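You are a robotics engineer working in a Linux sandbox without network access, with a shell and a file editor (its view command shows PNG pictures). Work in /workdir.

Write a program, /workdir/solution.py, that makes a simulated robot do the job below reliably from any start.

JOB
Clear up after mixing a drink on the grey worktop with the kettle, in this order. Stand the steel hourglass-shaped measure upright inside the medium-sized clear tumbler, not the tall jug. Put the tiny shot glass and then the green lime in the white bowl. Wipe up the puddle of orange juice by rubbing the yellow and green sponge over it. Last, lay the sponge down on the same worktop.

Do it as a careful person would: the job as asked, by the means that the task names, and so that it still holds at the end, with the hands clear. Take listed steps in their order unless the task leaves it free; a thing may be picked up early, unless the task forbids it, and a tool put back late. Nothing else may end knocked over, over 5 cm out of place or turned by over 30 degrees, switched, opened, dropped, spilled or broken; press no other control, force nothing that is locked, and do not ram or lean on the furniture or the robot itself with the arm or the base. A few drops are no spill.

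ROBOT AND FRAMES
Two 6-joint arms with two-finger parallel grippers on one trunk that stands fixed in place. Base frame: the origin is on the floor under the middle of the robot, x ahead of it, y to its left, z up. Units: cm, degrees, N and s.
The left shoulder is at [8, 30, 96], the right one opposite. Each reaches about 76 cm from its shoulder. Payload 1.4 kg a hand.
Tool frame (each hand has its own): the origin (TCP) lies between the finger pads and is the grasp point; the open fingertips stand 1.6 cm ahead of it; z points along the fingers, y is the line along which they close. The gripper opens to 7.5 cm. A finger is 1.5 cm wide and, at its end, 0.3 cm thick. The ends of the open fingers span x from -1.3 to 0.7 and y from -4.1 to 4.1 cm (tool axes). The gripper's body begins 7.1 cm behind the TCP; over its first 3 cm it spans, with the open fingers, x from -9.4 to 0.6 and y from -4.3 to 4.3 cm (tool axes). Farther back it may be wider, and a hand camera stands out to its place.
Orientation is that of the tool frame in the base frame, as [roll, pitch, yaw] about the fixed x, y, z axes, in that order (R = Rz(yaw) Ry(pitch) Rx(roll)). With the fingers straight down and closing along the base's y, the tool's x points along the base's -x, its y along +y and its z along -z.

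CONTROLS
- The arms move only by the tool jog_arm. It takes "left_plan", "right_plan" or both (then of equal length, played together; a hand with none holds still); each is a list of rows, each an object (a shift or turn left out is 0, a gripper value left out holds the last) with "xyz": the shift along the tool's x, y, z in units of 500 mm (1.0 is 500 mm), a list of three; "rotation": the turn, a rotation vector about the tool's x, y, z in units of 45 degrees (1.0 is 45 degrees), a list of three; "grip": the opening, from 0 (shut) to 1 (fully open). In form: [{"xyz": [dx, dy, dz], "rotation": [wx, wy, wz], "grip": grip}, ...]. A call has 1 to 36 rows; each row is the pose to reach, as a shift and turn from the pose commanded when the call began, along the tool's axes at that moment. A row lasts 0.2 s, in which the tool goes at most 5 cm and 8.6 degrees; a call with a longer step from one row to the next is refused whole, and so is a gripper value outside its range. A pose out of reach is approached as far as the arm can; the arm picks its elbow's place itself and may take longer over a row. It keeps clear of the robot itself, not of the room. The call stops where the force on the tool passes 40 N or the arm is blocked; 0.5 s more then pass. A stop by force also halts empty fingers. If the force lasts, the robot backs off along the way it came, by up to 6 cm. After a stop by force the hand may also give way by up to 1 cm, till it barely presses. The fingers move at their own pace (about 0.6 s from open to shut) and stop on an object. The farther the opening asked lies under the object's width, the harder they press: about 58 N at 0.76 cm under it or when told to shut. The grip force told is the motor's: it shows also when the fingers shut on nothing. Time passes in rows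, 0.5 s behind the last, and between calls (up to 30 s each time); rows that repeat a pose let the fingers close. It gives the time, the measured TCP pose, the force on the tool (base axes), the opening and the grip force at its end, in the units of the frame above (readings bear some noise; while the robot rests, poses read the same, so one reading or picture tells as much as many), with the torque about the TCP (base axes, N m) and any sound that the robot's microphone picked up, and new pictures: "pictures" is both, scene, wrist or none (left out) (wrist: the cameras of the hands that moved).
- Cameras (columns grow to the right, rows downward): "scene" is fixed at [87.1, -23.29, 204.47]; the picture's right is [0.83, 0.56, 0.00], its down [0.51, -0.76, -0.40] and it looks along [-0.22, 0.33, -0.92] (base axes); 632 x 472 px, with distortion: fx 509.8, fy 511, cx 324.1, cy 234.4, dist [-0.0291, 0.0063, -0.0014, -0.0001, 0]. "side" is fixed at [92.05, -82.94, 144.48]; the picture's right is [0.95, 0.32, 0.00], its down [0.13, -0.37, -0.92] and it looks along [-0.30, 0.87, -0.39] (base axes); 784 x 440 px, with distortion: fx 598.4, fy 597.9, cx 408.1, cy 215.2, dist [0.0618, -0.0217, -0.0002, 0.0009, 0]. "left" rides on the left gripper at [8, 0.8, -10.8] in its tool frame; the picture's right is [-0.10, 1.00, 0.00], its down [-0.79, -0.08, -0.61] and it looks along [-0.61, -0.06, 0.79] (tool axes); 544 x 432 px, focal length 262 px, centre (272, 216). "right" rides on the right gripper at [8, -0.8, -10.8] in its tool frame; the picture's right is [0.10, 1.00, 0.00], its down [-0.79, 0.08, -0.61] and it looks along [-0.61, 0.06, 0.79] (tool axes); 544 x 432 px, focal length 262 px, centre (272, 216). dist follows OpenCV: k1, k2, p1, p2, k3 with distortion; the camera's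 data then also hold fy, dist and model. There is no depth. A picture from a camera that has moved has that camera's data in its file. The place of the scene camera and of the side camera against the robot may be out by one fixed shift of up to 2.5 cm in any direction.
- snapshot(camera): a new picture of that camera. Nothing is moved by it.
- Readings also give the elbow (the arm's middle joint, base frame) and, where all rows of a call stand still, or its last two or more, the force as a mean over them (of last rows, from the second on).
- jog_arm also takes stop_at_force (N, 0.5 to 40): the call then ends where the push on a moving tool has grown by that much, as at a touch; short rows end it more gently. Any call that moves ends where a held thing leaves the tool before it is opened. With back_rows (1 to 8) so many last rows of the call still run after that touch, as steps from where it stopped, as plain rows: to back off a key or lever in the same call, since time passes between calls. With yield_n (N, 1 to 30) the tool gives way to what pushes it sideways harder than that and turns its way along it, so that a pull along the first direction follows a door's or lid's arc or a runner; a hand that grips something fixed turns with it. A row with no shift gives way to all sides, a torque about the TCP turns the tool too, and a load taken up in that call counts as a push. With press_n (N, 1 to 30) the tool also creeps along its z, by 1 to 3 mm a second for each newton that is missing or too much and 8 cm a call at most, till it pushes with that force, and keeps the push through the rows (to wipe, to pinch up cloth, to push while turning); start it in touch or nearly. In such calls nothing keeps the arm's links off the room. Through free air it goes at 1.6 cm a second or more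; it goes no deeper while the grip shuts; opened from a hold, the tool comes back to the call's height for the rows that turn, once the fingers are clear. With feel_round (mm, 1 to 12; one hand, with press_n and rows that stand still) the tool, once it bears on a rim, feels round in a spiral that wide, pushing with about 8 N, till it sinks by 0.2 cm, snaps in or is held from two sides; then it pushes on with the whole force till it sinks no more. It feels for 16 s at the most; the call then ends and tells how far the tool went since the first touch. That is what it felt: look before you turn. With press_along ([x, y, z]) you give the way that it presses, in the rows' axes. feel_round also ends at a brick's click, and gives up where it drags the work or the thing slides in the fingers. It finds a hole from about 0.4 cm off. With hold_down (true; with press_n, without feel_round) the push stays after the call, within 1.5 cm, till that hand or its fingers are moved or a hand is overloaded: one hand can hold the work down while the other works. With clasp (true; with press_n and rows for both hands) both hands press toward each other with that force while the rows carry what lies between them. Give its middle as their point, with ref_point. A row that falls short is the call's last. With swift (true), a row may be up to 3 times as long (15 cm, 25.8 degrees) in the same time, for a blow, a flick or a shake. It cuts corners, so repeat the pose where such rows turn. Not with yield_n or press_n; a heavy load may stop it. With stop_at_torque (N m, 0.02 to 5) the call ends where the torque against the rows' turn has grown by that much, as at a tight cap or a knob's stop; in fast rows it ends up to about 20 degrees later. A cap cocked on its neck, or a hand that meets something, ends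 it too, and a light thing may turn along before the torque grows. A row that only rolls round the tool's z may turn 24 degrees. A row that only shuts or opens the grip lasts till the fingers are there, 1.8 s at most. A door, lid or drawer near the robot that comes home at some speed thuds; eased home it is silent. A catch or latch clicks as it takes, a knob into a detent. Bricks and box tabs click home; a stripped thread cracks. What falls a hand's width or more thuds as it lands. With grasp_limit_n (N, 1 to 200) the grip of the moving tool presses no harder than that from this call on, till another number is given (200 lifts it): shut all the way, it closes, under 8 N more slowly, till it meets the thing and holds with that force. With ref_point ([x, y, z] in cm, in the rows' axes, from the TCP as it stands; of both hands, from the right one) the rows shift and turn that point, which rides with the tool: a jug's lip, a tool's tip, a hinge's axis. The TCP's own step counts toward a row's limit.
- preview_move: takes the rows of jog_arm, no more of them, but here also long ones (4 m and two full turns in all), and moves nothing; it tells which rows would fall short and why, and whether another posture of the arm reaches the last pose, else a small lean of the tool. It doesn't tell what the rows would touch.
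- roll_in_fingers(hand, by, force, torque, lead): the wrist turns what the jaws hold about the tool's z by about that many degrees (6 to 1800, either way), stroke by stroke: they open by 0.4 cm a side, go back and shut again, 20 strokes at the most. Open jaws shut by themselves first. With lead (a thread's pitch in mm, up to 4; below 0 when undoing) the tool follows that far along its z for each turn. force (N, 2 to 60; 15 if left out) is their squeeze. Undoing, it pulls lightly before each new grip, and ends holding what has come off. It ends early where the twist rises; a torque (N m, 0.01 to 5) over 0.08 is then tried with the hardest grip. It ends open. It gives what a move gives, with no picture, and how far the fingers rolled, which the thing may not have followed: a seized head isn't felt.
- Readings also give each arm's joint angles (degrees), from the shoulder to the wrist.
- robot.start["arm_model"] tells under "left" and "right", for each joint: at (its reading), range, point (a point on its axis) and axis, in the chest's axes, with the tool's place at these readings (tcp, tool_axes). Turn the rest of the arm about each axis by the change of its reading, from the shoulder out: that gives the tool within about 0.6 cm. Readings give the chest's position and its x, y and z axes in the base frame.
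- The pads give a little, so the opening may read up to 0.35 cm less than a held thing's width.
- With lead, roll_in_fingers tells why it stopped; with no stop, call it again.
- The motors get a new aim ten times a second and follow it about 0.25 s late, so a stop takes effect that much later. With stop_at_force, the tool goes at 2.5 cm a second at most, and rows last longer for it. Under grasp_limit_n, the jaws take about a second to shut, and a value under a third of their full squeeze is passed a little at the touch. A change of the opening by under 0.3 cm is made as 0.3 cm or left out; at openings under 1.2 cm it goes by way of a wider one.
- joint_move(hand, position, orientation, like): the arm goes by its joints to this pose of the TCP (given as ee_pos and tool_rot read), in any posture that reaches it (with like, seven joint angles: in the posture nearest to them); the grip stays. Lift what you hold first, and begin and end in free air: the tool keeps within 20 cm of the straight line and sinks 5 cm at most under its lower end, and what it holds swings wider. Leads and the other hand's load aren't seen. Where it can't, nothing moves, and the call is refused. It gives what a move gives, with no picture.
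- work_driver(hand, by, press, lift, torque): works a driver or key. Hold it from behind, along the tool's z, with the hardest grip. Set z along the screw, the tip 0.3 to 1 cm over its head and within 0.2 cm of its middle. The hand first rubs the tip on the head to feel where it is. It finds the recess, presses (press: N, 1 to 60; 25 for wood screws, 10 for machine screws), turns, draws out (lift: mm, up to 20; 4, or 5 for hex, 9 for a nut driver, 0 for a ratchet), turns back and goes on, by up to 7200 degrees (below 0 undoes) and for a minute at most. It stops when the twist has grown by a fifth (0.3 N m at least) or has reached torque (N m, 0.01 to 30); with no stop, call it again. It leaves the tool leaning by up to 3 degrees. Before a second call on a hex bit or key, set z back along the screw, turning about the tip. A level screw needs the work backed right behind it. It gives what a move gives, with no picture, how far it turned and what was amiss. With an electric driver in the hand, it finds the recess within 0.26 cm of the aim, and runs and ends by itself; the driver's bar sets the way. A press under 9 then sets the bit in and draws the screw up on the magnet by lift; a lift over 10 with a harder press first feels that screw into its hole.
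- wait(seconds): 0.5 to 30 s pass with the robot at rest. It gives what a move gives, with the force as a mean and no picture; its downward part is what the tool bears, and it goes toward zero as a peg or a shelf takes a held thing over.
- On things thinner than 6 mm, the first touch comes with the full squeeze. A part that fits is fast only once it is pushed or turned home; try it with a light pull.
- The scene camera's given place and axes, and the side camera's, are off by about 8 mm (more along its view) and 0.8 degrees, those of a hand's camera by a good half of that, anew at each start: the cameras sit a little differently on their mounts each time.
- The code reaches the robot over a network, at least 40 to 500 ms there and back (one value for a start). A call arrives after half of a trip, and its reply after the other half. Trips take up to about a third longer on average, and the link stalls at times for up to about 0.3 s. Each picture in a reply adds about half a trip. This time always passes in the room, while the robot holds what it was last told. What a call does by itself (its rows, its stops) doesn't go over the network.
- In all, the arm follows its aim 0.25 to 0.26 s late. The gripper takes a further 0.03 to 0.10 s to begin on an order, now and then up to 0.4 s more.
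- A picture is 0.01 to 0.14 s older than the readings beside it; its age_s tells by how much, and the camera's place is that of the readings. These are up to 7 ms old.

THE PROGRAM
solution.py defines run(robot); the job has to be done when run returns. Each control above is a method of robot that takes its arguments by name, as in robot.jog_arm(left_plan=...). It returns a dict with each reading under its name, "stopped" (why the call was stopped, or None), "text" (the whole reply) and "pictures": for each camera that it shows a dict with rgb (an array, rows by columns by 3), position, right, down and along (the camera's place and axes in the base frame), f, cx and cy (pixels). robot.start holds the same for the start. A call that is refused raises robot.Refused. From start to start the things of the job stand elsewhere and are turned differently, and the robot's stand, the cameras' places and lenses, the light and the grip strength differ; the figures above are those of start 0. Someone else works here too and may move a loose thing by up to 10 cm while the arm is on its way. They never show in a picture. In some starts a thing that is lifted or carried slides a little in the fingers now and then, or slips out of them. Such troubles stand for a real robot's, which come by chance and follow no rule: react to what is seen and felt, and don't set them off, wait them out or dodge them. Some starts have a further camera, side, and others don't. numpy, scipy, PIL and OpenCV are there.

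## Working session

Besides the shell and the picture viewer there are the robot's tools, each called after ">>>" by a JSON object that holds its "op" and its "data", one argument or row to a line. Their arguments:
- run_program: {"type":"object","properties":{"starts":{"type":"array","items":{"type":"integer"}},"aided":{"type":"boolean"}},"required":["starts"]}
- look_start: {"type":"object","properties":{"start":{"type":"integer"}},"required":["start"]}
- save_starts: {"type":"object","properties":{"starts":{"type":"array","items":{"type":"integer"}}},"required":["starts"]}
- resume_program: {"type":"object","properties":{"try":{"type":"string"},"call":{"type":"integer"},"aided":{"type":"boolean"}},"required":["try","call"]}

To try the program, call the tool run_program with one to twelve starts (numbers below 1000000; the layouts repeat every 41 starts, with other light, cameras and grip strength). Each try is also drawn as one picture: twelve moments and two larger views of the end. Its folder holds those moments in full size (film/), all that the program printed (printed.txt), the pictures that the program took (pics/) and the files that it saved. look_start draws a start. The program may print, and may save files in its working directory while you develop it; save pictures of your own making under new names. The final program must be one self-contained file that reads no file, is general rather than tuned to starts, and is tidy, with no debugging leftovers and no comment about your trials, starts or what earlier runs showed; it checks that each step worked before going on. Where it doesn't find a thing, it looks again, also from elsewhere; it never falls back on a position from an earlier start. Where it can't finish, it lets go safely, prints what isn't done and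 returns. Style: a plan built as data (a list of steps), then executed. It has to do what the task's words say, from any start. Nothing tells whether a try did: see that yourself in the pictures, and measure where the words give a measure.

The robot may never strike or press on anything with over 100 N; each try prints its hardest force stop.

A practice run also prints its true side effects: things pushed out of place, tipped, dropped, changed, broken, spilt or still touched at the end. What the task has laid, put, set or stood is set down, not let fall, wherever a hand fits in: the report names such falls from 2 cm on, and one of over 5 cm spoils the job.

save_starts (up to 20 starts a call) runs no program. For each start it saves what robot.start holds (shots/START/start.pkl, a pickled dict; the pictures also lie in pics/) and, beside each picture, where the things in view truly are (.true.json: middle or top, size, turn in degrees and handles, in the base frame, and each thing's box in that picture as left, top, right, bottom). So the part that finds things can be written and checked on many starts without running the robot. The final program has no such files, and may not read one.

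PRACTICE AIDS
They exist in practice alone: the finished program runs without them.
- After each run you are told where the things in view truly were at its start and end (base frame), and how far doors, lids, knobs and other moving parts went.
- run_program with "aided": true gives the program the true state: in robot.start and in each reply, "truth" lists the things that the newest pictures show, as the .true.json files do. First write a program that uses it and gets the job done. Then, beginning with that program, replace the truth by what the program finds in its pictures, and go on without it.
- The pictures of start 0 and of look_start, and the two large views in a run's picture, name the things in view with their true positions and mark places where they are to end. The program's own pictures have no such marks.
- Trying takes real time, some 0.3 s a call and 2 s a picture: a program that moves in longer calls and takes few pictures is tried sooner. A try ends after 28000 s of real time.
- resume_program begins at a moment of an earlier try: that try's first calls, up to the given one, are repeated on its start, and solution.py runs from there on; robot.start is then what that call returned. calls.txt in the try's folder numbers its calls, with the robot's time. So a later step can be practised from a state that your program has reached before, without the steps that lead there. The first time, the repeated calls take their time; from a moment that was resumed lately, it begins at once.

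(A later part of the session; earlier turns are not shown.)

```bash
cd /workdir && cat src/d_world.py
```

```text
# -------------------------------------------------------------------------------- what the robot knows

class Cover:
    """Which body is nearest to the camera at each pixel."""

    def __init__(self, view, lens, bodies, bowl=None):
        self.view, self.lens, self.bowl = view, lens, bowl
        self.names = list(bodies)
        self.owner = np.full(view.size[::-1], -1, np.int16)
        self.depth = np.full(view.size[::-1], np.inf, np.float32)
        hulls = [(np.linalg.norm(hull.mean(0) - lens.place), k, hull)
                 for k, name in enumerate(self.names) for hull in bodies[name] if lens.depth(hull).max() > 1]
        for depth, k, hull in sorted(hulls, key=lambda entry: -entry[0]):
            polygon = cv2.convexHull(np.round(lens.project(hull)).astype(np.int32))
            for image, value in ((self.owner, k), (self.depth, float(depth))):
                cv2.fillConvexPoly(image, polygon, value)
                cv2.polylines(image, [polygon], True, value, 5)

    def sees(self, points, name=None, bulk=0.0):
        """Which points lie in the picture with no other body in front of them."""
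        pixels = self.lens.project(points)
        x, y = np.moveaxis(np.clip(np.round(pixels), 0, self.view.size - 1).astype(int), -1, 0)
        clear = self.depth[y, x] > np.linalg.norm(points - self.lens.place, axis=-1) + bulk
        if name in self.names:
            clear |= self.owner[y, x] == self.names.index(name)
        if self.bowl and name != "bowl":
            rim, (height, width) = self.bowl.foot, HOLLOWS["bowl"][-1]
            sight = self.lens.place - points
            crossing = points + sight * np.maximum(rim[2] + height - points[..., 2:], 0) / np.maximum(sight[..., 2:], 0.1)
            inside = (clear | (self.owner[y, x] == self.names.index("bowl"))) & (apart(crossing, rim) < width - 0.3)
            clear = np.where(apart(points, rim) < width, inside, clear)
        return clear & self.view.shows(pixels) & (self.lens.depth(points) > 3)


class World:
    """A Kalman filter over the things' poses and the errors of the cameras and joint readings."""

    SPREADS = {                              # shifts and turns that are expected before anything is seen
        "scene": [1.6] * 3 + [0.6] * 3,      # of the overhead camera
        "joints": [0.45, 0.45, 0.45, 3.8, 2.6, 2.6, 0.5, 0.5, 0.5],     # of the six joints, then of the tool
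        "mount": [0.45] * 3 + [0.3] * 3,     # of a hand camera
        "play": [0.15] * 3 + [0.35] * 3,     # of a hand, new with each picture
    }
    SEEN = {"puddle": 0.45, "lime": 0.45, "sponge": 0.4, "bowl": 0.35, "worktop": 0.35, "fingers": 0.3,
            "measure": 0.3, "tumbler": 0.3, "shot glass": 0.3}
    CLEAR = ("tumbler", "shot glass")

    def __init__(self, start):
        self.kinematics = {hand: Kinematics(start, hand) for hand in HANDS}
        self.state, self.spread, self.slots = np.zeros(0), np.zeros((0, 0)), {}
        self.things = {}
        self.holders = {}                    # the hands that carry things; these are kept in the tool frame
        self.renew("scene", self.SPREADS["scene"])
        for hand in HANDS:
            for part in ("joints", "mount", "play"):
                self.renew((hand, part), self.SPREADS[part])

    def renew(self, key, spreads):
        """Forget what is known of these entries of the state, or add them."""
        if key not in self.slots:
            self.slots[key] = len(self.state) + np.arange(len(spreads))
            self.state = np.pad(self.state, (0, len(spreads)))
            self.spread = np.pad(self.spread, (0, len(spreads)))
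        slot = self.slots[key]
        self.state[slot] = self.spread[slot] = self.spread[:, slot] = 0
        self.loosen(key, spreads)

    def loosen(self, key, spreads):
        self.spread[self.slots[key], self.slots[key]] += np.square(spreads)

    def put(self, thing, doubt, holder=None):
        self.forget(thing.name)
        self.things[thing.name] = thing
        if holder:
            self.holders[thing.name] = holder
        self.renew(thing.name, doubt * self.freedom(thing.name))

    def forget(self, name):
        self.things.pop(name, None)
        self.holders.pop(name, None)

    def freedom(self, name):
        """The shifts and turns that a thing can make, for each centimetre of doubt."""
        if name in self.holders:
            firm = 0.4 if name in self.CLEAR else 1.0
            return np.array([firm, 0.05, firm, 0, 10, 0])
        raised = name == "lime" and self.things[name].foot[2] > TOP + 0.5
        return np.array([1, 1, 0.4 * raised, 0, 0, {"lime": 10, "sponge": 5, "worktop": 0.3}.get(name, 0)])

    def thing(self, name, state=None):
        if name not in self.things:
            raise Trouble(f"the {name} is not to be seen")
        change, thing = (self.state if state is None else state)[self.slots[name]], self.things[name]
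        rotation = turn(change[3:])
        foot = rotation @ thing.foot if name in self.holders else thing.foot
        return Thing(name, foot + change[:3], rotation @ thing.axes, thing.border)

    def standing(self):
        return [self.thing(name) for name in self.things if name not in self.holders]

    def load(self, hand):
        return next((self.thing(name) for name, holder in self.holders.items() if holder == hand), None)

    def errors(self, hand, state=None):
        """The errors of an arm's joint readings, and the shift that keeps its tool near where it is read."""
        arm, errors = self.kinematics[hand], (self.state if state is None else state)[self.slots[hand, "joints"]]
        return errors[:6], errors[6:] + arm.tcp - arm.forward(arm.at + errors[:6])[0]

    def pose_at(self, hand, joints, state=None):
        """Where the tool truly is when the joints read so."""
        arm, play = self.kinematics[hand], (self.state if state is None else state)[self.slots[hand, "play"]]
        errors, shift = self.errors(hand, state)
        place, axes = arm.forward(joints + errors + arm.nudges(tuple(joints)) @ shift)
        return place + play[:3], turn(play[3:]) @ axes

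    def true_pose(self, hand, reply, state=None):
        return self.pose_at(hand, self.kinematics[hand].inverse(*tool_pose(reply, hand))[0], state)

    def read_joints(self, hand, place, axes):
        """How the joints read when the tool truly is there."""
        arm, (errors, shift) = self.kinematics[hand], self.errors(hand)
        target, axes = place - shift, turn(-self.state[self.slots[hand, "play"]][3:]) @ axes
        joints = arm.inverse(target, axes)[0] - errors
        for _ in range(4):
            target = target + 0.8 * np.clip(place - self.pose_at(hand, joints)[0], -0.7, 0.7)
            closer, reach = arm.inverse(target, axes)
            if reach < 0.3:
                break
            joints = closer - errors
        return joints

    def lens(self, view, state=None, in_hand=False):
        """A picture's camera in the base frame, or a hand camera in its tool's frame."""
        state = self.state if state is None else state
        if view.camera == "scene":
            error = state[self.slots["scene"]]
            return view.lens.at(view.lens.place + error[:3], turn(error[3:]) @ view.lens.axes)
        read_place, read_axes = tool_pose(view.reply, view.camera)
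        error = state[self.slots[view.camera, "mount"]]
        place = read_axes.T @ (view.lens.place - read_place) + error[:3]
        axes = turn(error[3:]) @ read_axes.T @ view.lens.axes
        if in_hand:
            return view.lens.at(place, axes)
        tool_place, tool_axes = self.true_pose(view.camera, view.reply, state)
        return view.lens.at(tool_place + tool_axes @ place, tool_axes @ axes)

    def cover(self, view, without=()):
        bodies = {thing.name: thing.hulls() for thing in self.standing() if thing.name not in self.CLEAR + without}
        for hand, arm in self.kinematics.items():
            place, axes = self.true_pose(hand, view.reply)
            bodies[hand] = [place + hull @ axes.T for hull in hand_hulls(view.reply[hand + "_finger_gap"])]
            if self.load(hand):
                bodies[hand] += [place + hull @ axes.T for hull in self.load(hand).hulls()]
            if view.camera != hand:
                joints = np.vstack([arm.skeleton(arm.inverse(place, axes)[0]), place + axes @ [-4.4, 0, -9]])
                ball = unit(grid([-1, 0, 1], [-1, 0, 1], [-1, 0, 1]))
                bodies[hand] += [np.vstack([a + 4.5 * ball, b + 4.5 * ball]) for a, b in zip(joints, joints[1:])]
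                bodies[hand] += [place + (ball * r + [x, y, z]) @ axes.T for x, y, z, r in hand_balls(GAP)[-4:]]
        return Cover(view, self.lens(view), bodies, self.thing("bowl") if "bowl" in bodies else None)

    def track(self, view, name, cover=None, doubt=0.0, spotted=False):
        """Search a picture for a thing's outline near where it is expected, and learn from it.

        With `doubt` the thing may have been moved about that far; a thing that has been `spotted`
        in this very picture is not searched for. Returns how well the outline was seen, or None
        if it is out of sight.
        """
        hand, in_hand = view.camera, name == "fingers" or name in self.holders
        keys = ["scene"] if hand == "scene" else [(hand, "mount")] + [(hand, "joints"), (hand, "play")] * (not in_hand)
        slots = np.concatenate([self.slots[key] for key in keys + [name] if key in self.slots])
        lens = self.lens(view, in_hand=in_hand)
        edges = finger_outline(view.reply[hand + "_finger_gap"]) if name == "fingers" else self.thing(name).outline(lens.place)
        points = np.vstack([edge[1] for edge in edges])
        if name == "fingers":
            shown = view.shows(lens.project(points))
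        elif in_hand:
            shown = Cover(view, lens, {hand: hand_hulls(view.reply[hand + "_finger_gap"])}).sees(points, bulk=4)
        else:
            shown = cover.sees(points, name)
        if shown.sum() < max(12, (0.2 if in_hand else 0.35) * len(shown)):
            return None
        kinds, normals = (v[shown] for v in outline_normals(lens, edges))
        own = points[shown] if name == "fingers" else self.thing(name).own(points[shown])

        def pixels(change):
            state = self.state.copy()
            state[slots] += change
            return self.lens(view, state, in_hand).project(own if name == "fingers" else self.thing(name, state).world(own))

        def fitted(spreads):
            spread = self.spread[np.ix_(slots, slots)] + np.diag(np.pad(spreads, (len(slots) - 6, 0)) ** 2)
            scope = np.diag(np.pad(0.2 * self.freedom(name), (len(slots) - 6, 0)) ** 2) if spotted else spread
            return OutlineFit(view, pixels, kinds, normals, spread, scope)

        fit = fitted(np.zeros(6))
        if doubt:
            moved = fitted(doubt * self.freedom(name))
            if moved.score > max(fit.score + 0.06, self.SEEN[name] + 0.12):
                self.loosen(name, doubt * self.freedom(name))
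                fit = moved
        if fit.score > self.SEEN[name]:
            gain = self.spread[:, slots] @ fit.rows.T @ np.linalg.inv(fit.total)
            self.state = self.state + gain @ fit.surprise
            self.spread = self.spread - gain @ fit.total @ gain.T
        return fit.score


def outline_normals(lens, edges):
    """Each outline point's kind of edge and its outward normal in the picture."""
    points, tangents, out = (np.vstack([edge[k] for edge in edges]) for k in (1, 2, 3))
    pixels = lens.project(points)
    normals = unit(lens.project(points + 0.02 * unit(tangents)) - pixels)[:, ::-1] * [1, -1]
    normals *= np.sign(((lens.project(points + 0.02 * unit(out)) - pixels) * normals).sum(-1, keepdims=True))
    return np.concatenate([[edge[0]] * len(edge[1]) for edge in edges]), normals


class OutlineFit:
    """Fits an outline to a picture. `pixels` gives its points for a change of some parameters."""

    def __init__(self, view, pixels, kinds, normals, spread, scope):
        self.view, self.pixels, self.kinds, self.normals, self.spread = view, pixels, kinds, normals, spread
        self.change = np.zeros(len(spread))
        self.search(scope)
        for reach in (4.5, 3.0, 2.0)[kinds[0] not in ("green", "lime"):]:
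            self.refine(reach)
        self.score = float(self.grade(self.pixels(self.change)))

    def strength(self, pixels):
        """Edge strengths at pixels of shape (..., points, 2)."""
        result = np.zeros(pixels.shape[:-1], np.float32)
        for kind in set(self.kinds):
            these = self.kinds == kind
            result[..., these] = self.view.edge(kind, pixels[..., these, :], self.normals[these])
        return result * self.view.shows(pixels, 1)

    def grade(self, pixels):
        strength = self.strength(pixels)
        return (strength / (1 + abs(strength))).mean(-1)

    def linearise(self):
        now = self.pixels(self.change)
        steps = 0.01 * np.eye(len(self.change))
        return now, np.stack([(self.pixels(self.change + step) - now) / 0.01 for step in steps], -1)

    def search(self, scope):
        """Try the outline on a grid along the three ways in which it is least certain."""
        now, slopes = self.linearise()
        values, vectors = np.linalg.eigh(scope)
        root = vectors * np.sqrt(np.maximum(values, 0))
        _, sizes, ways = np.linalg.svd(np.einsum("ni,nij->nj", self.normals, slopes) @ root, full_matrices=False)
        sizes, ways = sizes[:3] * np.sqrt(2 / len(now)), ways[:3]
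        centre, half = np.zeros(3), np.full(3, 3.5)
        while True:
            step = max(1.2, (np.prod(np.maximum(2 * half * sizes, 1.2)) / 9000) ** (1 / 3))
            counts = np.floor(half * sizes / step).astype(int)
            tries = centre + grid(*[np.arange(-n, n + 1) * step / max(size, 1e-6) for n, size in zip(counts, sizes)])
            changes = tries @ ways @ root.T
            shifts = (changes @ slopes.reshape(-1, len(root)).T).astype(np.float32)
            grades = self.grade(now.astype(np.float32) + shifts.reshape(len(tries), -1, 2))
            best = (grades - 0.006 * np.square(tries).sum(1)).argmax()
            centre, half = tries[best], 2 * step / np.maximum(sizes, 1e-6)
            if step <= 1.2:
                self.change = changes[best]
                return

    def refine(self, reach):
        """Match each point to the nearest edge along its normal, and solve for the parameters."""
        now, slopes = self.linearise()
        offsets = np.arange(-reach, reach + 0.01, 0.25)
        strength = self.strength(now + offsets[:, None, None] * self.normals)
        peaks = np.zeros_like(strength)
        peaks[1:-1] = np.where((strength[1:-1] >= strength[:-2]) & (strength[1:-1] > strength[2:]), strength[1:-1], 0)
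        peaks = peaks / (1 + abs(peaks)) * np.exp(-0.5 * (offsets[:, None] / reach) ** 2)
        found, quality = offsets[peaks.argmax(0)], peaks.max(0)
        self.rows = np.einsum("ni,nij->nj", self.normals, slopes)
        self.surprise = found + self.rows @ self.change
        shared = np.column_stack([self.normals, np.ones(len(now))]) * 0.45
        expected = self.rows @ self.spread @ self.rows.T + shared @ shared.T
        misfit = found
        for _ in range(3):
            noise = np.where(quality > 0.2, 0.35 * (1 + misfit ** 2) / np.maximum(quality, 0.2), 1e4)
            self.total = expected + np.diag(noise)
            weights = np.linalg.solve(self.total, self.surprise)
            misfit = noise * weights
        self.change = self.spread @ self.rows.T @ weights
```

```bash
cd /workdir && cat src/e_eyes.py
```

```text
class Eyes:
    """Turns pictures into knowledge of the world."""

    FOUND = {"bowl": 0.3, "kettle": 0.2, "mug": 0.4, "tumbler": 0.3, "shot glass": 0.5, "measure": 0.55}
    ORDER = ("puddle", "lime", "sponge", "bowl", "kettle", "mug", "tumbler", "shot glass", "measure")
    HOMES = {"measure": "tumbler", "shot glass": "bowl", "lime": "bowl"}

    def __init__(self, world):
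        self.world = world

    def open(self, reply, camera):
        """A picture, balanced against the worktop's grey."""
        world, view = self.world, View(reply, camera)
        if camera != "scene":
            world.renew((camera, "play"), world.SPREADS["play"])
            world.loosen((camera, "joints"), 0.05)
        if "worktop" not in world.things:
            view.balance(view.lens.project(grid(np.arange(50, 80), np.arange(-25, 25), [TOP])))
            corner, yaw = find_worktop(view, view.lens)
            world.put(Thing("worktop", corner, turn(UP * yaw)), 3.0)
        cells = world.thing("worktop").world(grid(np.arange(1, 50, 1.5), np.arange(-70, -5, 1.5), [0]))
        view.balance(world.lens(view).project(cells[world.cover(view).sees(cells)]))
        return view

    def follow(self, view, watched=()):
        """Track all that a picture shows. Returns the scores of the things that should show."""
        world, scores = self.world, {}
        load = world.load(view.camera)
        if load and load.name != "sponge":                  # a squeezed sponge has lost its shape
            scores[load.name] = world.track(view, load.name, doubt=0.7)
        elif view.camera != "scene" and not load:
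            world.track(view, "fingers")
        cover = world.cover(view)
        for name in sorted(world.SEEN, key=lambda name: name in watched):
            if name in world.things and name not in world.holders:
                scores[name] = world.track(view, name, cover, doubt=1.0 * (name in watched))
        return {name: score for name, score in scores.items() if score is not None}

    def find(self, view, names, scores):
        """Search a whole picture for these things. Returns the names of those that it shows in new places.

        A known thing is put elsewhere only if its outline fits there better than by its `scores`.
        """
        world = self.world
        plan = Overhead(view, world.lens(view), world.thing("worktop"))
        sought, found = [name for name in self.ORDER if name in names], []
        for name in list(sought):
            thing = self.spot(plan, name, tuple(sought))
            if thing and name in world.things:
                trial = copy.deepcopy(world)
                trial.put(thing, 3.0)
                score = trial.track(view, name, trial.cover(view, tuple(sought)), spotted=True) or 0
                if apart(thing.foot, world.thing(name).foot) < 1.2 or score < max(scores.get(name, 0), world.SEEN[name]) + 0.08:
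                    thing = None
            if thing:
                world.put(thing, 3.0)
                found.append(name)
            sought.remove(name)
        cover = world.cover(view)
        for name in found:
            if name in world.SEEN:
                world.track(view, name, cover, spotted=True)
        return found

    def juice(self, view, cells):
        """Which of these points on the worktop a picture shows, and which of them it shows wet."""
        seen = self.world.cover(view).sees(cells)
        return seen, seen & (sample(blur(view.maps["orange"], 1.0), self.world.lens(view).project(cells)) > 0.15)

    def spot(self, plan, name, unknown):
        """The thing as the plan shows it, on the worktop or in its container, or None."""
        world = self.world
        home = world.thing(self.HOMES[name]) if self.HOMES.get(name) in world.things else None
        if name == "puddle":
            puddle = plan.find_puddle()
            return puddle and Thing(name, puddle[0], np.eye(3), puddle[1])
        if name in ("lime", "sponge"):
            blob = plan.find_blob(name)
            if blob and home and within(blob[0], home):
                blob = plan.find_blob(name, HOLLOWS[home.name][0][0] + 0.4)
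            return blob and Thing(name, blob[0], turn(UP * blob[1]))
        contents = tuple(thing for thing, container in self.HOMES.items() if container == name)
        cover, rims = world.cover(plan.view, unknown + contents), plan.cells + UP * PROFILES[name][-1][0]
        free = cover.sees(rims, bulk=50)
        for thing in world.standing():
            if thing.name in PROFILES and thing.name not in unknown + contents:
                free &= apart(plan.cells, thing.foot) > radius(thing.name) + radius(name) - 0.5
        options = [plan.best_ring(name, free)]
        if home:
            floor, room = HOLLOWS[home.name][0]
            inside = (apart(plan.cells, home.foot) < room - 1) & cover.sees(rims + UP * floor)
            options.append(plan.best_ring(name, inside, floor))
        foot, score = max(options, key=lambda option: option[1])
        if score < self.FOUND[name]:
            return None
        return Thing(name, foot, turn(UP * (plan.handle_yaw(name, foot) if name in BOXES else 0.0)))


def radius(name):
    return max(r for _, r in PROFILES[name])


def apart(points, other):
    """Distance in plan."""
    return np.linalg.norm((points - other)[..., :2], axis=-1)


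def within(point, container):
    return apart(point, container.foot) < HOLLOWS[container.name][-1][1] - 1
```

```bash
cd /workdir && cat src/f_planner.py src/g_arm.py
```

```text
# ---------------------------------------------------------------------------------------- planning

@dataclass(frozen=True)
class Grip:
    """How a thing is held."""
    heights: tuple                           # of the grasp point above its foot, the safest first
    width: float
    force: float
    skews: tuple = ()                        # allowed angles between the hand's heading and its long axis
    sways: tuple = (0,)                      # allowed slopes of the line along which the fingers close

    give: float = 0.8                        # by how much the fingers may close beyond its width

    @property
    def opening(self):
        return min(self.width + 2.2, GAP)

    def fits(self, gap):
        return self.width - self.give < gap < self.width + 0.9


GRIPS = {
    "measure": Grip((7.8, 8.4), 4.2, 35, give=1.2),
    "shot glass": Grip((4.5, 5.4), 4.6, 35),
    "lime": Grip((2.6, 3.3), 4.75, 25, (0, -15, 15, -30, 30), (0, -12, 12), 1.2),
    "sponge": Grip((2.4,), 6.2, 12, (0,), (0, -10, 10, -20, 20), 4.4),
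}


@dataclass
class Goal:
    """Places where a thing may be set down."""
    feet: np.ndarray
    costs: np.ndarray
    entry: float                             # height of its foot from which it goes straight down
    tilts: tuple = (0,)                      # by how much it may be tilted as it is let go
    support: str = "worktop"
    yaws: np.ndarray = None                  # how it may be turned, if that matters
    strokes: np.ndarray = None               # shifts that it must be able to make there
    sight: np.ndarray = None                 # a line of sight that the arm should leave open


@dataclass
class Move:
    """A hand's pose at a thing; `held` is that thing in the tool frame."""
    cost: float
    hand: str = None
    place: np.ndarray = None
    axes: np.ndarray = None
    held: Thing = None
    slant: float = 0.0                       # of the load at the start of its way down

    def way_down(self, entry):
        """Places and axes in which the load sinks from the entry height and comes upright."""
        foot, shares = self.place + self.axes @ self.held.foot, np.linspace(1, 0, 7)
        slanted = leaned(self.axes, self.slant * np.maximum(1.2 * shares - 0.2, 0))
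        rise = max(entry - foot[2], 2.0) + 0.035 * self.slant
        return foot + np.outer(rise * shares, UP) - slanted @ self.held.foot, slanted


def leaned(axes, angle):
    """The tool's axes with the fingers raised by an angle."""
    return axes @ turn(np.multiply.outer(angle, [0, -1.0, 0]))


def seen_from(thing, place, axes):
    return Thing(thing.name, axes.T @ (thing.foot - place), axes.T @ thing.axes)


class Planner:
    """Chooses poses and routes by reach and clearance among the things as they stand now."""

    SPARE = 0.7                              # reach that is always kept in hand

    def __init__(self, world, without=None):
        self.arms = world.kinematics
        self.errors = {hand: world.errors(hand) for hand in HANDS}
        self.things = {thing.name: thing for thing in world.standing() if thing.name not in ("puddle", without)}

    def spare(self, hand, place, axes):
        return self.arms[hand].spare(place, axes, *self.errors[hand])

    def distance(self, points, ignored=()):
        middle = points.reshape(-1, 3).mean(0)
        extent = apart(points, middle).max() + 18
        return np.min([thing.distance(points) for name, thing in self.things.items()
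                       if name == "worktop" or (name not in ignored and apart(thing.foot, middle) < extent)], axis=0)

    def balls(self, hand, place, axes, gap):
        """The middles and radii of balls that fill the hand and its arm, for arrays of poses."""
        arm, balls = self.arms[hand], hand_balls(round(gap, 1))
        bones = arm.skeleton(arm.inverse(place, axes)[0])
        links = np.einsum("kb,nbi->nki", [[0, 1, 0, 0], [0, .7, .3, 0], [0, .35, .65, 0], [0, 0, 1, 0], [0, 0, 0, 1]], bones)
        return np.concatenate([place[:, None] + apply(axes[:, None], balls[:, :3]), links], 1), np.r_[balls[:, 3], [4.5] * 5]

    def clearance(self, hand, place, axes, gap):
        points, radii = self.balls(hand, place, axes, gap)
        return (self.distance(points) - radii).min(1)

    def hiding(self, hand, place, axes, sight):
        """A cost that grows as the arm comes near a line of sight."""
        points, radii = self.balls(hand, place, axes, GAP)
        distances = np.linalg.norm(np.cross(points - sight[0], unit(sight[1] - sight[0])), axis=-1)
        return np.maximum(14 - (distances - radii).min(1), 0)

    def load_clearance(self, place, axes, held, support=None):
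        points = place[:, None] + apply(axes[:, None], np.unique(np.vstack(held.hulls()), axis=0))
        if support:
            points = points + UP * np.maximum(TOP + 2 - points[..., 2:], 0)
        return self.distance(points, (support,)).min(1)

    def costs(self, hand, place, axes, gap):
        """What speaks against each pose; infinite where it cannot be taken."""
        spare = self.spare(hand, place, axes)
        costs, able = np.full(len(place), np.inf), spare > self.SPARE
        if able.any():
            clear = self.clearance(hand, place[able], axes[able], gap)
            costs[able] = np.where(clear > 0, np.maximum(1.6 - clear, 0) ** 2 + np.maximum(2.5 - spare[able], 0) ** 2 / 3, np.inf)
        return costs

    def awkwardness(self, hand, place, axes):
        joints = self.arms[hand].inverse(place, axes)[0]
        lean = np.degrees(np.arccos(np.clip(-axes[:, 2, 2], -1, 1)))
        return ((lean - 30) / 35) ** 2 + ((joints[:, 4] - 90) / 50) ** 2 + (joints[:, 5] / 90) ** 2

    def grasps(self, thing):
        """All ways to take a thing, the best first, each with a key for how it then sits in the hand."""
        grip = GRIPS[thing.name]
        headings = (thing.yaw + np.add.outer([0, 180], grip.skews).ravel()) if grip.skews else round_angles(30)
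        options = grid(headings, np.arange(-40, 86, 5), grip.sways, grip.heights)
        axes = attitude(options[:, 0], options[:, 1]) @ turn(np.outer(options[:, 2], [1, 0, 0]))
        place = thing.world(np.outer(options[:, 3], UP))
        skews = (options[:, 0] - thing.yaw + 90) % 180 - 90 if grip.skews else 0
        moves = []
        for hand in HANDS:
            costs = np.maximum(self.costs(hand, place, axes, grip.opening),
                               self.costs(hand, *self.stand_off(hand, place, axes), grip.opening))
            costs += self.awkwardness(hand, place, axes) + (options[:, 2] / 12) ** 2 + (skews / 20) ** 2
            costs += 1.5 * (options[:, 3] - grip.heights[0])
            moves += [(Move(costs[k], hand, place[k], axes[k]), (hand, *options[k, 1:]))
                      for k in np.flatnonzero(np.isfinite(costs))]
        return sorted(moves, key=lambda move: move[0].cost)

    def grasp(self, thing, goal):
        """The best way to take a thing so that it can then be brought to the goal."""
        best, onward = Move(np.inf), {}
        for move, key in self.grasps(thing):
            if move.cost >= best.cost:
                break
            move.held = seen_from(thing, move.place, move.axes)
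            if key not in onward:
                onward[key] = self.set_down(move.hand, move.held, goal, best.cost - move.cost).cost
            move.cost += onward[key]
            best = move if move.cost < best.cost else best
        return best

    def set_down(self, hand, held, goal, limit=np.inf, near=None):
        """The best way to bring what a hand holds to the goal, if possible `near` an earlier choice."""
        options = grid(np.arange(len(goal.feet)), round_angles(30) if goal.yaws is None else goal.yaws, goal.tilts)
        which, pivot = options[:, 0].astype(int), UP * LIME[2] * (held.name == "lime")
        axes = leaned(turn(np.outer(options[:, 1], UP)) @ held.axes.T, options[:, 2])
        place = goal.feet[which] + pivot - axes @ held.world(pivot)
        costs = goal.costs[which] + (options[:, 2] / (1 + max(goal.tilts))) ** 2 + self.awkwardness(hand, place, axes)
        if near:
            costs += np.linalg.norm(place - near.place, axis=1) / 5 + np.linalg.norm(axes - near.axes, axis=(1, 2))
        able = (costs < limit) & (self.spare(hand, place, axes) > self.SPARE)
        place, axes, costs, gap = place[able], axes[able], costs[able], GRIPS[held.name].width + 0.8
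        if goal.sight is not None:
            costs += self.hiding(hand, place + UP * (goal.entry - TOP), axes, goal.sight)
        strain = self.costs(hand, place, axes, gap)
        best = Move(limit)
        for k in np.argsort(costs + strain)[:40]:
            if not costs[k] + strain[k] < best.cost:
                break
            way_out = self.stand_off(hand, place[k], axes[k], np.array([0.3, 0.6, 1]))
            worst = max(strain[k], self.costs(hand, *way_out, gap).max())
            if goal.strokes is not None:
                worst = max(worst, self.stroke_costs(Move(0.0, hand, place[k], axes[k], held), goal.strokes).max())
            for slant in (0, 10, 20):
                move = Move(0.0, hand, place[k], axes[k], held, slant)
                move.cost = costs[k] + slant / 15 + max(worst, self.costs(hand, *move.way_down(goal.entry), gap).max())
                best = move if move.cost < best.cost else best
        return best if best.hand else Move(np.inf)

    def stroke_costs(self, move, strokes):
        """What speaks against sliding a load over the worktop by each of these shifts."""
        poses = move.place + strokes, np.tile(move.axes, (len(strokes), 1, 1))
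        clear = self.load_clearance(*poses, move.held, "worktop")
        return (self.costs(move.hand, *poses, GRIPS[move.held.name].width - 1)
                + np.where(clear < 0.3, np.inf, np.maximum(1.5 - clear, 0) ** 2))

    def within_reach(self, hand, place, axes, most=45):
        """The poses with their fingers raised, by `most` at most, as far as is needed to reach them."""
        angles = np.arange(0, most + 1, 2.5)
        able = self.spare(hand, place[..., None, :], leaned(axes[..., None, :, :], angles)) > self.SPARE + 0.4
        return place, leaned(axes, np.where(able.any(-1), angles[able.argmax(-1)], most))

    def stand_off(self, hand, place, axes, share=1.0):
        """The pose from which the hand comes in to a grasp and to which it withdraws, or a share of the way."""
        shift = 4.0 * UP - 3.0 * axes[..., :, 2]
        far = self.within_reach(hand, place + shift, axes, 12.5)[1]
        raised = np.degrees(np.arcsin(-(far[..., :, 2] * axes[..., :, 0]).sum(-1)))
        return place + np.asarray(share)[..., None] * shift, leaned(axes, raised * share)

    def route(self, hand, start, end, gap, held=None):
        """Poses between which the joints can go straight, from start to end, clear of everything."""
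        arm, nodes = self.arms[hand], []
        if self.spare(hand, *end) < 0:
            raise Trouble("a pose is out of reach")
        for place, axes in (start, end):
            inward = unit((arm.foot - place) * [1, 1, 0])
            poses = [self.within_reach(hand, place + UP * rise + inward * back, axes)
                     for rise, back in grid([0, 3, 6, 10, 15], [0, 5, 10, 18])[1:]]
            nodes.append([(place, axes)] + [pose for pose in poses if self.spare(hand, *pose) > self.SPARE])
        joints = [np.array([arm.inverse(*pose)[0] for pose in poses]) for poses in nodes]
        ends = np.array([start[0], end[0]])

        def clear(place, axes):
            clearance = self.clearance(hand, place, axes, gap)
            return np.minimum(clearance, self.load_clearance(place, axes, held)) if held else clearance

        at_ends = clear(ends, np.array([start[1], end[1]])) - 0.3
        if at_ends[1] < -0.6:
            raise Trouble("there is no room for the hand")

        def leg(a, b, margin):
            length = np.linalg.norm(arm.forward(a)[0] - arm.forward(b)[0]) + abs(a - b).max() / 4
            place, axes = arm.forward(np.linspace(a, b, int(length / 1.5) + 2))
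            needed = np.minimum(margin, (at_ends + 0.25 * np.linalg.norm(place[:, None] - ends, axis=-1)).min(1))
            overhang = np.maximum(3 - self.things["worktop"].own(place)[:, 0], 0).mean() if held else 0
            return length * (1 + overhang) if (clear(place, axes) >= needed).all() else np.inf

        for margin in (2.5, 1.5, 0.7):
            out, home = (np.array([leg(side[0], node, margin) for node in side]) for side in joints)
            spans = np.linalg.norm(np.array([p for p, _ in nodes[0]])[:, None] - [p for p, _ in nodes[1]], axis=-1)
            least, best = out[:, None] + spans + home, (np.inf,)
            for i, j in zip(*np.unravel_index(np.argsort(least, axis=None), least.shape)):
                if not least[i, j] < best[0] - 8:
                    break
                best = min(best, (out[i] + leg(joints[0][i], joints[1][j], margin) + home[j], i, j))
            if np.isfinite(best[0]):
                return [nodes[0][best[1]], nodes[1][best[2]], end]
        raise Trouble("no clear route")


# ------------------------------------------------------------------------------------------- moving

class Arm:
    """Drives one hand to true poses, making up for its joints' friction and sag."""

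    FRICTION = np.array([0.2, 0.55, 0.5, 0.4, 0.3, 0.27])      # by how much each joint trails

    def __init__(self, job, hand):
        self.job, self.world, self.hand = job, job.world, hand
        self.kinematics = job.world.kinematics[hand]
        self.trim = np.zeros(6)
        self.start_afresh()

    def start_afresh(self):
        self.command = tool_pose(self.job.reply, self.hand)
        self.aim, self.way = self.joints, np.zeros(6)

    @property
    def joints(self):
        return self.kinematics.inverse(*tool_pose(self.job.reply, self.hand))[0]

    @property
    def pose(self):
        return self.world.true_pose(self.hand, self.job.reply)

    @property
    def gap(self):
        return self.job.reply[self.hand + "_finger_gap"]

    @property
    def gripping(self):
        return self.job.reply[self.hand + "_grasp_force"] > 2

    @property
    def holding(self):
        load = self.world.load(self.hand)
        return bool(load) and self.gripping and self.gap > 1.2

    def jog(self, rows, **options):
        self.job.reply = self.job.robot.jog_arm(**{self.hand + "_plan": rows}, **options)
        return self.job.reply["stopped"] or ("out of reach" if "out of reach" in self.job.reply["text"] else None)

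    def follow(self, poses, pace=3.5, gap=None, learn=True, **options):
        """Go through these poses at `pace` cm a row. Returns why the arm stopped short, or None."""
        commands = []
        for pose in poses:
            goal = self.world.read_joints(self.hand, *pose)
            places, axes = self.kinematics.forward(np.linspace(self.aim, goal, 9))
            shift = np.linalg.norm(np.diff(places, axis=0), axis=1).max()
            angle = np.linalg.norm(turn_of(axes[1:] @ axes[:-1].transpose(0, 2, 1)), axis=1).max()
            steps = int(8 * max(shift, angle / 1.7) / pace) + 1
            self.way = np.clip(self.way + (goal - self.aim) / 0.15, -1, 1)
            commands += list(np.linspace(self.aim, goal, steps + 1)[1:] + self.trim + self.way * self.FRICTION)
            self.aim = goal
        commands = np.clip(commands + commands[-1:], *self.kinematics.range.T)
        commands[:, 2] = np.maximum(commands[:, 2], self.kinematics.bend + 10)
        commands = self.limited(list(zip(*self.kinematics.forward(commands))))
        for first in range(0, len(commands), 36):
            place, axes = self.command
            rows = [{"xyz": (axes.T @ (p - place) / 50).tolist(), "rotation": (turn_of(axes.T @ a) / 45).tolist()}
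                    for p, a in commands[first:first + 36]]
            if gap is not None:
                rows[0]["grip"] = min(gap / GAP, 1.0)
            stopped = self.jog(rows, **options)
            if stopped:
                self.start_afresh()
                return stopped
            self.command = commands[first:first + 36][-1]
        if learn:
            self.trim = np.clip(self.trim + 0.7 * (self.aim - self.joints), -2, 2)
        return None

    def limited(self, commands):
        """The commands with steps put in wherever one is longer than a row may be."""
        result = [self.command]
        for place, axes in commands:
            last_place, last_axes = result[-1]
            rotation = turn_of(last_axes.T @ axes)
            steps = int(max(np.linalg.norm(place - last_place) / 4.8, np.linalg.norm(rotation) / 8.3)) + 1
            result += [(last_place + (place - last_place) * k / steps, last_axes @ turn(rotation * k / steps))
                       for k in range(1, steps + 1)]
        return result[1:]

    def move(self, poses, pace=3.5, **options):
        stopped = self.follow(poses, pace, **options)
        if stopped and "blocked" in stopped:                 # friction alone can look like that, once
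            nearest = np.argmin([np.linalg.norm(place - self.pose[0]) for place, _ in poses])
            stopped = self.follow(poses[nearest:], pace, **options)
        if stopped:
            raise Trouble(f"the {self.hand} arm was stopped: {stopped}")
        if self.world.load(self.hand) and not self.holding:
            raise Trouble(f"the {self.hand} hand has lost its load")

    def settle(self, pose, tolerance=0.25, pace=1.5):
        """Go to a near pose and correct what is left over."""
        for _ in range(3):
            self.move([pose], pace)
            if np.linalg.norm((self.pose[0] - pose[0]) * [1, 1, 0.7]) < tolerance:
                return

    def stand_off(self, place, axes, share=1.0):
        return Planner(self.world).stand_off(self.hand, place, axes, share)

    def withdraw(self):
        place, axes = self.pose
        self.move([self.stand_off(place, axes, share) for share in (0.2, 0.4, 0.7, 1.0)], 1.2)

    def rise(self, height):
        """Go straight up by so much, raising the fingers where the reach demands it."""
        planner, (place, axes) = Planner(self.world), self.pose
        self.move([planner.within_reach(self.hand, place + UP * z, axes) for z in np.linspace(0, height, 6)[1:]], 1.5)

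    def travel(self, pose, gap=None):
        load = self.world.load(self.hand)
        route = Planner(self.world).route(self.hand, self.pose, pose, max(self.gap, gap or 0), load)
        self.move(route, 2.5 if load else 3.5, gap=gap)

    def grip(self, gap, force=None):
        options = {"grasp_limit_n": force} if force else {}
        self.jog([{"grip": float(np.clip(gap / GAP, 0, 1))}] * 2, **options)
```

```bash
cd /workdir && cat src/h_job.py
```

```text
# -------------------------------------------------------------------------------------------- goals

def in_tumbler(job):
    tumbler, (floor, _) = job.world.thing("tumbler"), HOLLOWS["tumbler"][0]
    return Goal(tumbler.world([UP * floor]), np.zeros(1), TOP + tumbler.height + 1.8, (0, -4, 4), "tumbler")


def at_side_of_bowl(job):
    """On the bowl's floor, far from the robot, so that there is room for the lime."""
    bowl, angles = job.world.thing("bowl"), round_angles(8)
    feet = bowl.foot + UP * HOLLOWS["bowl"][0][0] + 1.4 * compass(angles)
    return Goal(feet, 0.5 - 0.5 * np.cos(np.radians(angles)), TOP + bowl.height + 2.0, (0, -4, 4), "bowl")


def low_in_bowl(job):
    """Against the bowl's wall, as low as it goes without pushing the shot glass."""
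    bowl, glass = job.world.thing("bowl"), job.world.thing("shot glass")
    columns = bowl.foot + (np.arange(2.6, 4.3, 0.4)[:, None, None] * compass(round_angles(24))).reshape(-1, 3)
    middles = columns[:, None] + np.outer(np.arange(3.3, 9, 0.1), UP)
    lowest = middles[np.arange(len(middles)), (bowl.distance(middles) > LIME[2] + 0.1).argmax(1)]
    overlap = np.maximum(LIME[2] + radius("shot glass") + 0.2 - apart(lowest, glass.foot), 0)
    costs = 1.5 * (lowest[:, 2] - TOP) + 5 * overlap
    best = np.argsort(costs)[:30]
    feet = np.vstack([lowest[best] + UP * (lift - LIME[2]) for lift in (0.0, 0.8)])
    costs = np.r_[costs[best], costs[best] + 2.0] - costs.min()
    return Goal(feet, costs, TOP + bowl.height + 2.5, (0, -15, 15, -30, 30), "bowl")


def on_puddle(job):
    middle = job.world.thing("puddle").foot if "puddle" in job.world.things else job.wet.mean(0)
    shifts = np.vstack([np.zeros(3), 1.5 * compass(round_angles(6))])
    return Goal(middle + shifts, np.linalg.norm(shifts, axis=1), TOP + 3.0, strokes=2.2 * compass(round_angles(12)))


def free_spots(job, name, near):
    """Bare places in the front part of the worktop, the nearer to a point the better."""
    worktop, room = job.world.thing("worktop"), 7.0 if name == "sponge" else 5.5
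    feet = worktop.world(grid(np.arange(room, 20, 3), np.arange(room + 1 - WORKTOP[1], -12, 3), [0]))
    clear = np.min([apart(feet, job.spill) - 4] + [thing.distance(feet + 3 * UP) for thing in job.world.standing()
                                                   if thing.name not in ("worktop", "puddle", name)], axis=0)
    costs = np.where(clear > room, apart(feet, near) / 12 + np.maximum(room + 3 - clear, 0) / 2, np.inf)
    best = np.argsort(costs)[:min(np.isfinite(costs).sum(), 60)]
    return Goal(feet[best], costs[best], TOP + 3.0)


def on_worktop(job):
    return free_spots(job, "sponge", job.sponge_home)


# ---------------------------------------------------------------------------------------------- job

class Job:
    """The skills that the steps are made of."""

    PARKED = np.array([0, -38, 108, 62, 90, 0.0])
    LOOKOUTS = np.array([[0, -10, 88, 72, 90, 0], [12, 8, 70, 66, 100, 15.0]])      # turret angles from the target
    PRESS = 1.5                              # how far below the worktop the sponge is aimed while it wipes
    LOOSE = ("measure", "tumbler", "shot glass", "bowl", "lime", "sponge")

    def __init__(self, robot):
        self.robot, self.reply = robot, robot.start
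        self.world = World(robot.start)
        self.eyes = Eyes(self.world)
        self.arms = {hand: Arm(self, hand) for hand in HANDS}
        self.scene = Lens(robot.start["pictures"]["scene"])
        self.sponge_home = self.spill = self.wet = None
        self.wipes = 0
        self.doubtful = []                   # what the overhead camera has last seen poorly

    # ---- looking

    def view(self, camera):
        self.arms[camera if camera in HANDS else "left"].jog(
            [{"xyz": [0, 0, 0]}], pictures="wrist" if camera in HANDS else "scene")
        return self.eyes.open(self.reply, camera)

    def look(self, hand, *watched):
        """Look from a hand, and make sure that the watched things are about where they are thought."""
        scores = self.eyes.follow(self.view(hand), watched)
        if any(scores.get(name, 0) < World.SEEN[name] for name in watched):
            scores = {**{name: score - 0.2 for name, score in self.eyes.follow(self.view("scene")).items()},
                      **{name: score for name, score in scores.items() if score >= World.SEEN[name]}}
        for name in watched:
            if scores.get(name, 0) < World.SEEN[name]:
                raise Trouble(f"the {name} is not where it was")

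    def missing(self):
        return [name for name in Eyes.ORDER if name not in self.world.things and (name != "puddle" or self.wet is None)]

    def scan(self, camera):
        """Track what a picture shows, and search it for the things that are missing or seen poorly."""
        view = self.view(camera)
        scores = self.eyes.follow(view, self.LOOSE)
        doubtful = [name for name in self.LOOSE if scores.get(name, 1) < World.SEEN[name] + 0.15]
        if camera == "scene":
            self.doubtful = doubtful
        doubtful = [name for name in doubtful if name in self.doubtful]
        if doubtful or self.missing():
            self.eyes.find(view, doubtful + self.missing(), scores)

    def tour(self, hand):
        """Look over the worktop from a hand's camera. The arm learns its errors by that too."""
        arm = self.arms[hand]
        middle = np.mean([thing.foot for thing in self.world.standing()], axis=0) * [1, 0.5, 1]
        for joints in self.LOOKOUTS + [-arm.kinematics.side * bearing(middle - arm.kinematics.foot), 0, 0, 0, 0, 0]:
            arm.travel(self.world.pose_at(hand, joints))
            self.scan(hand)
        self.park(hand)

    def survey(self):
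        """Get the free hands out of the way and see how things stand."""
        free = [hand for hand in HANDS if not self.world.load(hand)]
        self.park(*free)
        self.scan("scene")
        for hand in free if len(free) == 2 else ():
            if self.missing():
                self.tour(hand)

    def find_all(self):
        """Lift both hands clear and find everything."""
        for hand, arm in self.arms.items():
            if not self.parked(hand):
                arm.rise(max(104 - arm.pose[0][2], 1))
                arm.move([self.world.pose_at(hand, self.PARKED)], gap=GAP)
        self.scan("scene")
        for hand in HANDS:
            self.tour(hand)
        self.spill, self.sponge_home = self.world.thing("puddle").foot, self.world.thing("sponge").foot

    # ---- handling

    def parked(self, hand):
        return np.linalg.norm(self.arms[hand].pose[0] - self.world.pose_at(hand, self.PARKED)[0]) < 4

    def park(self, *hands):
        for hand in hands:
            if not self.parked(hand):
                self.arms[hand].travel(self.world.pose_at(hand, self.PARKED))

    def fetch(self, name, goal):
        """Take a thing in a way that suits the goal, by way of another spot if need be. Returns the arm."""
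        if name in self.world.holders:
            arm = self.arms[self.world.holders[name]]
            if Planner(self.world).set_down(arm.hand, self.world.load(arm.hand), goal(self)).hand:
                return arm
            self.put_aside(arm)
        move = Planner(self.world, name).grasp(self.world.thing(name), goal(self))
        if move.cost > 12:
            stopover = self.stopover(name, goal, move.cost)
            if stopover:
                self.set_down(self.take(name, stopover[0]), lambda job: stopover[1])
                move = Planner(self.world, name).grasp(self.world.thing(name), goal(self))
        if not move.hand:
            raise Trouble(f"the {name} cannot be reached")
        return self.take(name, move)

    def stopover(self, name, goal, limit):
        """A grasp and a spot where a thing can be put down and taken anew for the goal, or None."""
        planner, thing = Planner(self.world, name), self.world.thing(name)
        spots = free_spots(self, name, self.world.thing("worktop").world([8, 0, 0]) * [1, 0, 1])
        best = None
        for foot in spots.feet[:30:3]:
            radials = [bearing(foot - arm.foot) for arm in planner.arms.values()]
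            for yaw in radials if GRIPS[name].skews else [0.0]:
                via = Goal(foot[None], np.zeros(1), spots.entry, (0, -15, 15, -30, 30) if name == "lime" else (0,),
                           yaws=yaw + np.add.outer([0, 180], [0, -12, 12]).ravel() if GRIPS[name].skews else None)
                first = planner.grasp(thing, via)
                if first.cost < limit:
                    cost = first.cost + planner.grasp(Thing(name, foot, turn(UP * yaw)), goal(self)).cost
                    if cost < limit:
                        best, limit = (first, via), cost
            if limit < 10:
                break
        return best

    def take(self, name, move):
        arm, grip = self.arms[move.hand], GRIPS[name]
        self.park(*(hand for hand in HANDS if hand != move.hand))

        def grasp_pose():
            thing = self.world.thing(name)
            axes = thing.axes @ move.held.axes.T
            place = thing.foot - axes @ move.held.foot
            if np.linalg.norm(place - move.place) > 2.0:
                raise Trouble(f"the {name} has been moved")
            return place, axes

        arm.travel(arm.stand_off(move.place, move.axes), grip.opening)
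        self.look(move.hand, name)
        arm.settle(arm.stand_off(*grasp_pose(), 0.5), 0.3)
        self.look(move.hand, name)
        arm.settle(grasp_pose())
        held = seen_from(self.world.thing(name), *arm.pose)
        arm.grip(0, grip.force)
        if not grip.fits(arm.gap):
            raise Trouble(f"the fingers did not close on the {name}")
        held.foot[1] -= held.world(UP * grip.heights[0])[1]
        self.world.put(held, 0.3, move.hand)
        arm.withdraw()
        self.look(move.hand)
        return arm

    def plan_set_down(self, arm, goal, near=None):
        move = Planner(self.world).set_down(arm.hand, self.world.load(arm.hand), goal, near=near)
        if not move.hand:
            raise Trouble(f"the {self.world.load(arm.hand).name} cannot be brought to the {goal.support}")
        return move

    def bring(self, arm, goal):
        """Carry a load down to just above its goal, aiming anew at each look. Returns the move that is left."""
        support, entry, move = goal(self).support, goal(self).entry, None
        watched = [support] * (support != "worktop")
        for _ in range(1 + len(watched)):
            move = self.plan_set_down(arm, goal(self), move)
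            arm.travel(next(zip(*move.way_down(entry))))
            self.look(arm.hand, *watched)
        move = self.plan_set_down(arm, goal(self), move)
        path = list(zip(*move.way_down(entry)))
        if np.linalg.norm(path[0][0] - arm.pose[0]) > 2.0:
            arm.travel(path[0])
        arm.move(path[:4], 1.5)
        arm.settle(path[4])
        before = self.world.thing(support).foot
        self.look(arm.hand, *watched)
        held, pivot = self.world.load(arm.hand), UP * LIME[2] * (move.held.name == "lime")
        target = move.place + move.axes @ move.held.world(pivot) + (self.world.thing(support).foot - before) * len(watched)
        axes = move.axes if pivot.any() else move.axes @ move.held.axes @ held.axes.T
        return Move(move.cost, arm.hand, target - axes @ held.world(pivot), axes, held, move.slant)

    def set_down(self, arm, goal):
        move = self.bring(arm, goal)
        path = list(zip(*move.way_down(goal(self).entry)))
        arm.settle(path[-2])
        arm.move(path[-1:], 0.7, learn=False)
        held, (place, axes) = move.held, arm.pose
        pivot = UP * LIME[2] * (held.name == "lime")
        foot = place + axes @ held.world(pivot) - pivot
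        foot[2] = (move.place + move.axes @ held.world(pivot) - pivot)[2]
        self.world.put(Thing(held.name, foot, turn(UP * bearing(axes @ held.axes[:, 0]))), 0.4)
        arm.grip(GAP if held.name == "sponge" else GRIPS[held.name].width + 0.8)
        arm.withdraw()
        self.look(arm.hand)

    def put_aside(self, arm):
        spots = free_spots(self, self.world.load(arm.hand).name, arm.pose[0])
        self.set_down(arm, lambda job: spots)

    def make_way(self, arm, point):
        """Hold a load over a bare spot, where the arm does not hide a point from the overhead camera."""
        spots = free_spots(self, self.world.load(arm.hand).name, arm.pose[0])
        spots.sight = np.array([point, self.scene.place])
        arm.travel(next(zip(*self.plan_set_down(arm, spots).way_down(spots.entry))))

    # ---- the steps' actions

    def carry(self, name, goal):
        self.set_down(self.fetch(name, goal), goal)

    def wipe(self, name, goal):
        """Rub the sponge round on what is wet, then step aside and see what is left."""
        arm = self.fetch(name, goal)
        move = self.bring(arm, goal)
        if self.wet is None:
            self.wet = self.world.thing("puddle").foot[None]
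            self.world.forget("puddle")
        planner, circle = Planner(self.world), unit(goal(self).strokes)
        widths = np.full(len(circle), 2.2)
        for width in (2.7, 3.2, 3.7):
            widths[planner.stroke_costs(move, width * circle) < planner.stroke_costs(move, 0 * circle) + 1.5] = width
        wide = circle * widths[:, None]
        strokes = np.vstack([np.zeros(3), 0.5 * wide, wide, wide[:1], wide[::-1], 0.5 * wide[::-1], np.zeros(3)])
        pressed = move.place - self.PRESS * (UP + 0.5 * unit(move.axes[:, 2] * [1, 1, 0]))      # the wrist gives way forward
        poses = [(pressed + stroke, move.axes) for stroke in strokes] + [(move.place + 3 * UP, move.axes)]
        arm.move(poses, 1.6, learn=False)
        self.make_way(arm, self.spill)
        cells = self.spill + grid(np.arange(-9, 9.1, 0.3), np.arange(-9, 9.1, 0.3), [0])
        cells = cells[(apart(cells, self.spill) < 9) & (self.world.thing("worktop").own(cells)[:, 0] > 1)]
        self.wipes += 1
        seen, wet = self.eyes.juice(self.view("scene"), cells)
        self.wet = cells[wet | (~seen & (apart(cells, self.spill) < 2.5))]

    # ---- troubles

    def recover(self, step):
        """Get the hands clear after a trouble, and find out how things stand."""
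        for hand, arm in self.arms.items():
            load = self.world.load(hand)
            if load and not arm.holding:
                self.world.forget(load.name)
            if arm.holding:
                place, axes = arm.pose
                foot = place + axes @ load.foot
                inside = [thing.height for thing in self.world.standing()
                          if thing.name in HOLLOWS and apart(foot, thing.foot) < radius(thing.name) + 2]
                arm.rise(max(TOP + max(inside, default=0) + 2.5 - foot[2], 0.5))
                self.make_way(arm, step.goal(self).feet[0])
            elif not self.parked(hand):
                if arm.gripping and arm.gap > 1.2:
                    arm.grip(arm.gap + 1.5)
                arm.withdraw()
        self.survey()

    def perform(self, step):
        """Do a step and check it, with fresh tries after troubles. Returns whether it is done."""
        troubled = False
        for _ in range(6):
            try:
                if troubled:
                    self.recover(step)
                if not step.done(self, step.thing):
                    step.action(self, step.thing, step.goal)
                    self.survey()
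                if step.done(self, step.thing):
                    return True
                troubled = False
            except (Trouble, self.robot.Refused) as trouble:
                print(f"{step.words}: {trouble}")
                troubled = True
        return False

    def give_up(self):
        """Set down whatever is held and draw the hands back."""
        for hand, arm in self.arms.items():
            try:
                if arm.holding:
                    self.put_aside(arm)
                self.park(hand)
            except (Trouble, self.robot.Refused) as trouble:
                print(f"The {hand} hand stays where it is: {trouble}")


# --------------------------------------------------------------------------------------------- plan

def all_found(job, name):
    return job.spill is not None


def is_down(job, name):
    return name in job.world.things and name not in job.world.holders


def is_home(job, name):
    return is_down(job, name) and within(job.world.thing(name).foot, job.world.thing(Eyes.HOMES[name]))


def is_dry(job, name):
    """No juice is left but, after more than one go, a speck."""
    return job.wipes > 0 and len(job.wet) <= 6 * (job.wipes - 1)


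@dataclass
class Step:
    words: str
    action: callable
    thing: str
    goal: callable
    done: callable


PLAN = [
    Step("find the things", lambda job, name, goal: job.find_all(), None, None, all_found),
    Step("stand the measure in the tumbler", Job.carry, "measure", in_tumbler, is_home),
    Step("put the shot glass in the bowl", Job.carry, "shot glass", at_side_of_bowl, is_home),
    Step("put the lime in the bowl", Job.carry, "lime", low_in_bowl, is_home),
    Step("wipe up the puddle", Job.wipe, "sponge", on_puddle, is_dry),
    Step("lay the sponge on the worktop", Job.carry, "sponge", on_worktop, is_down),
]


def run(robot):
    job = Job(robot)
    for number, step in enumerate(PLAN):
        if not job.perform(step):
            job.give_up()
            print("Not done:", "; ".join(step.words for step in PLAN[number:]))
            return
```

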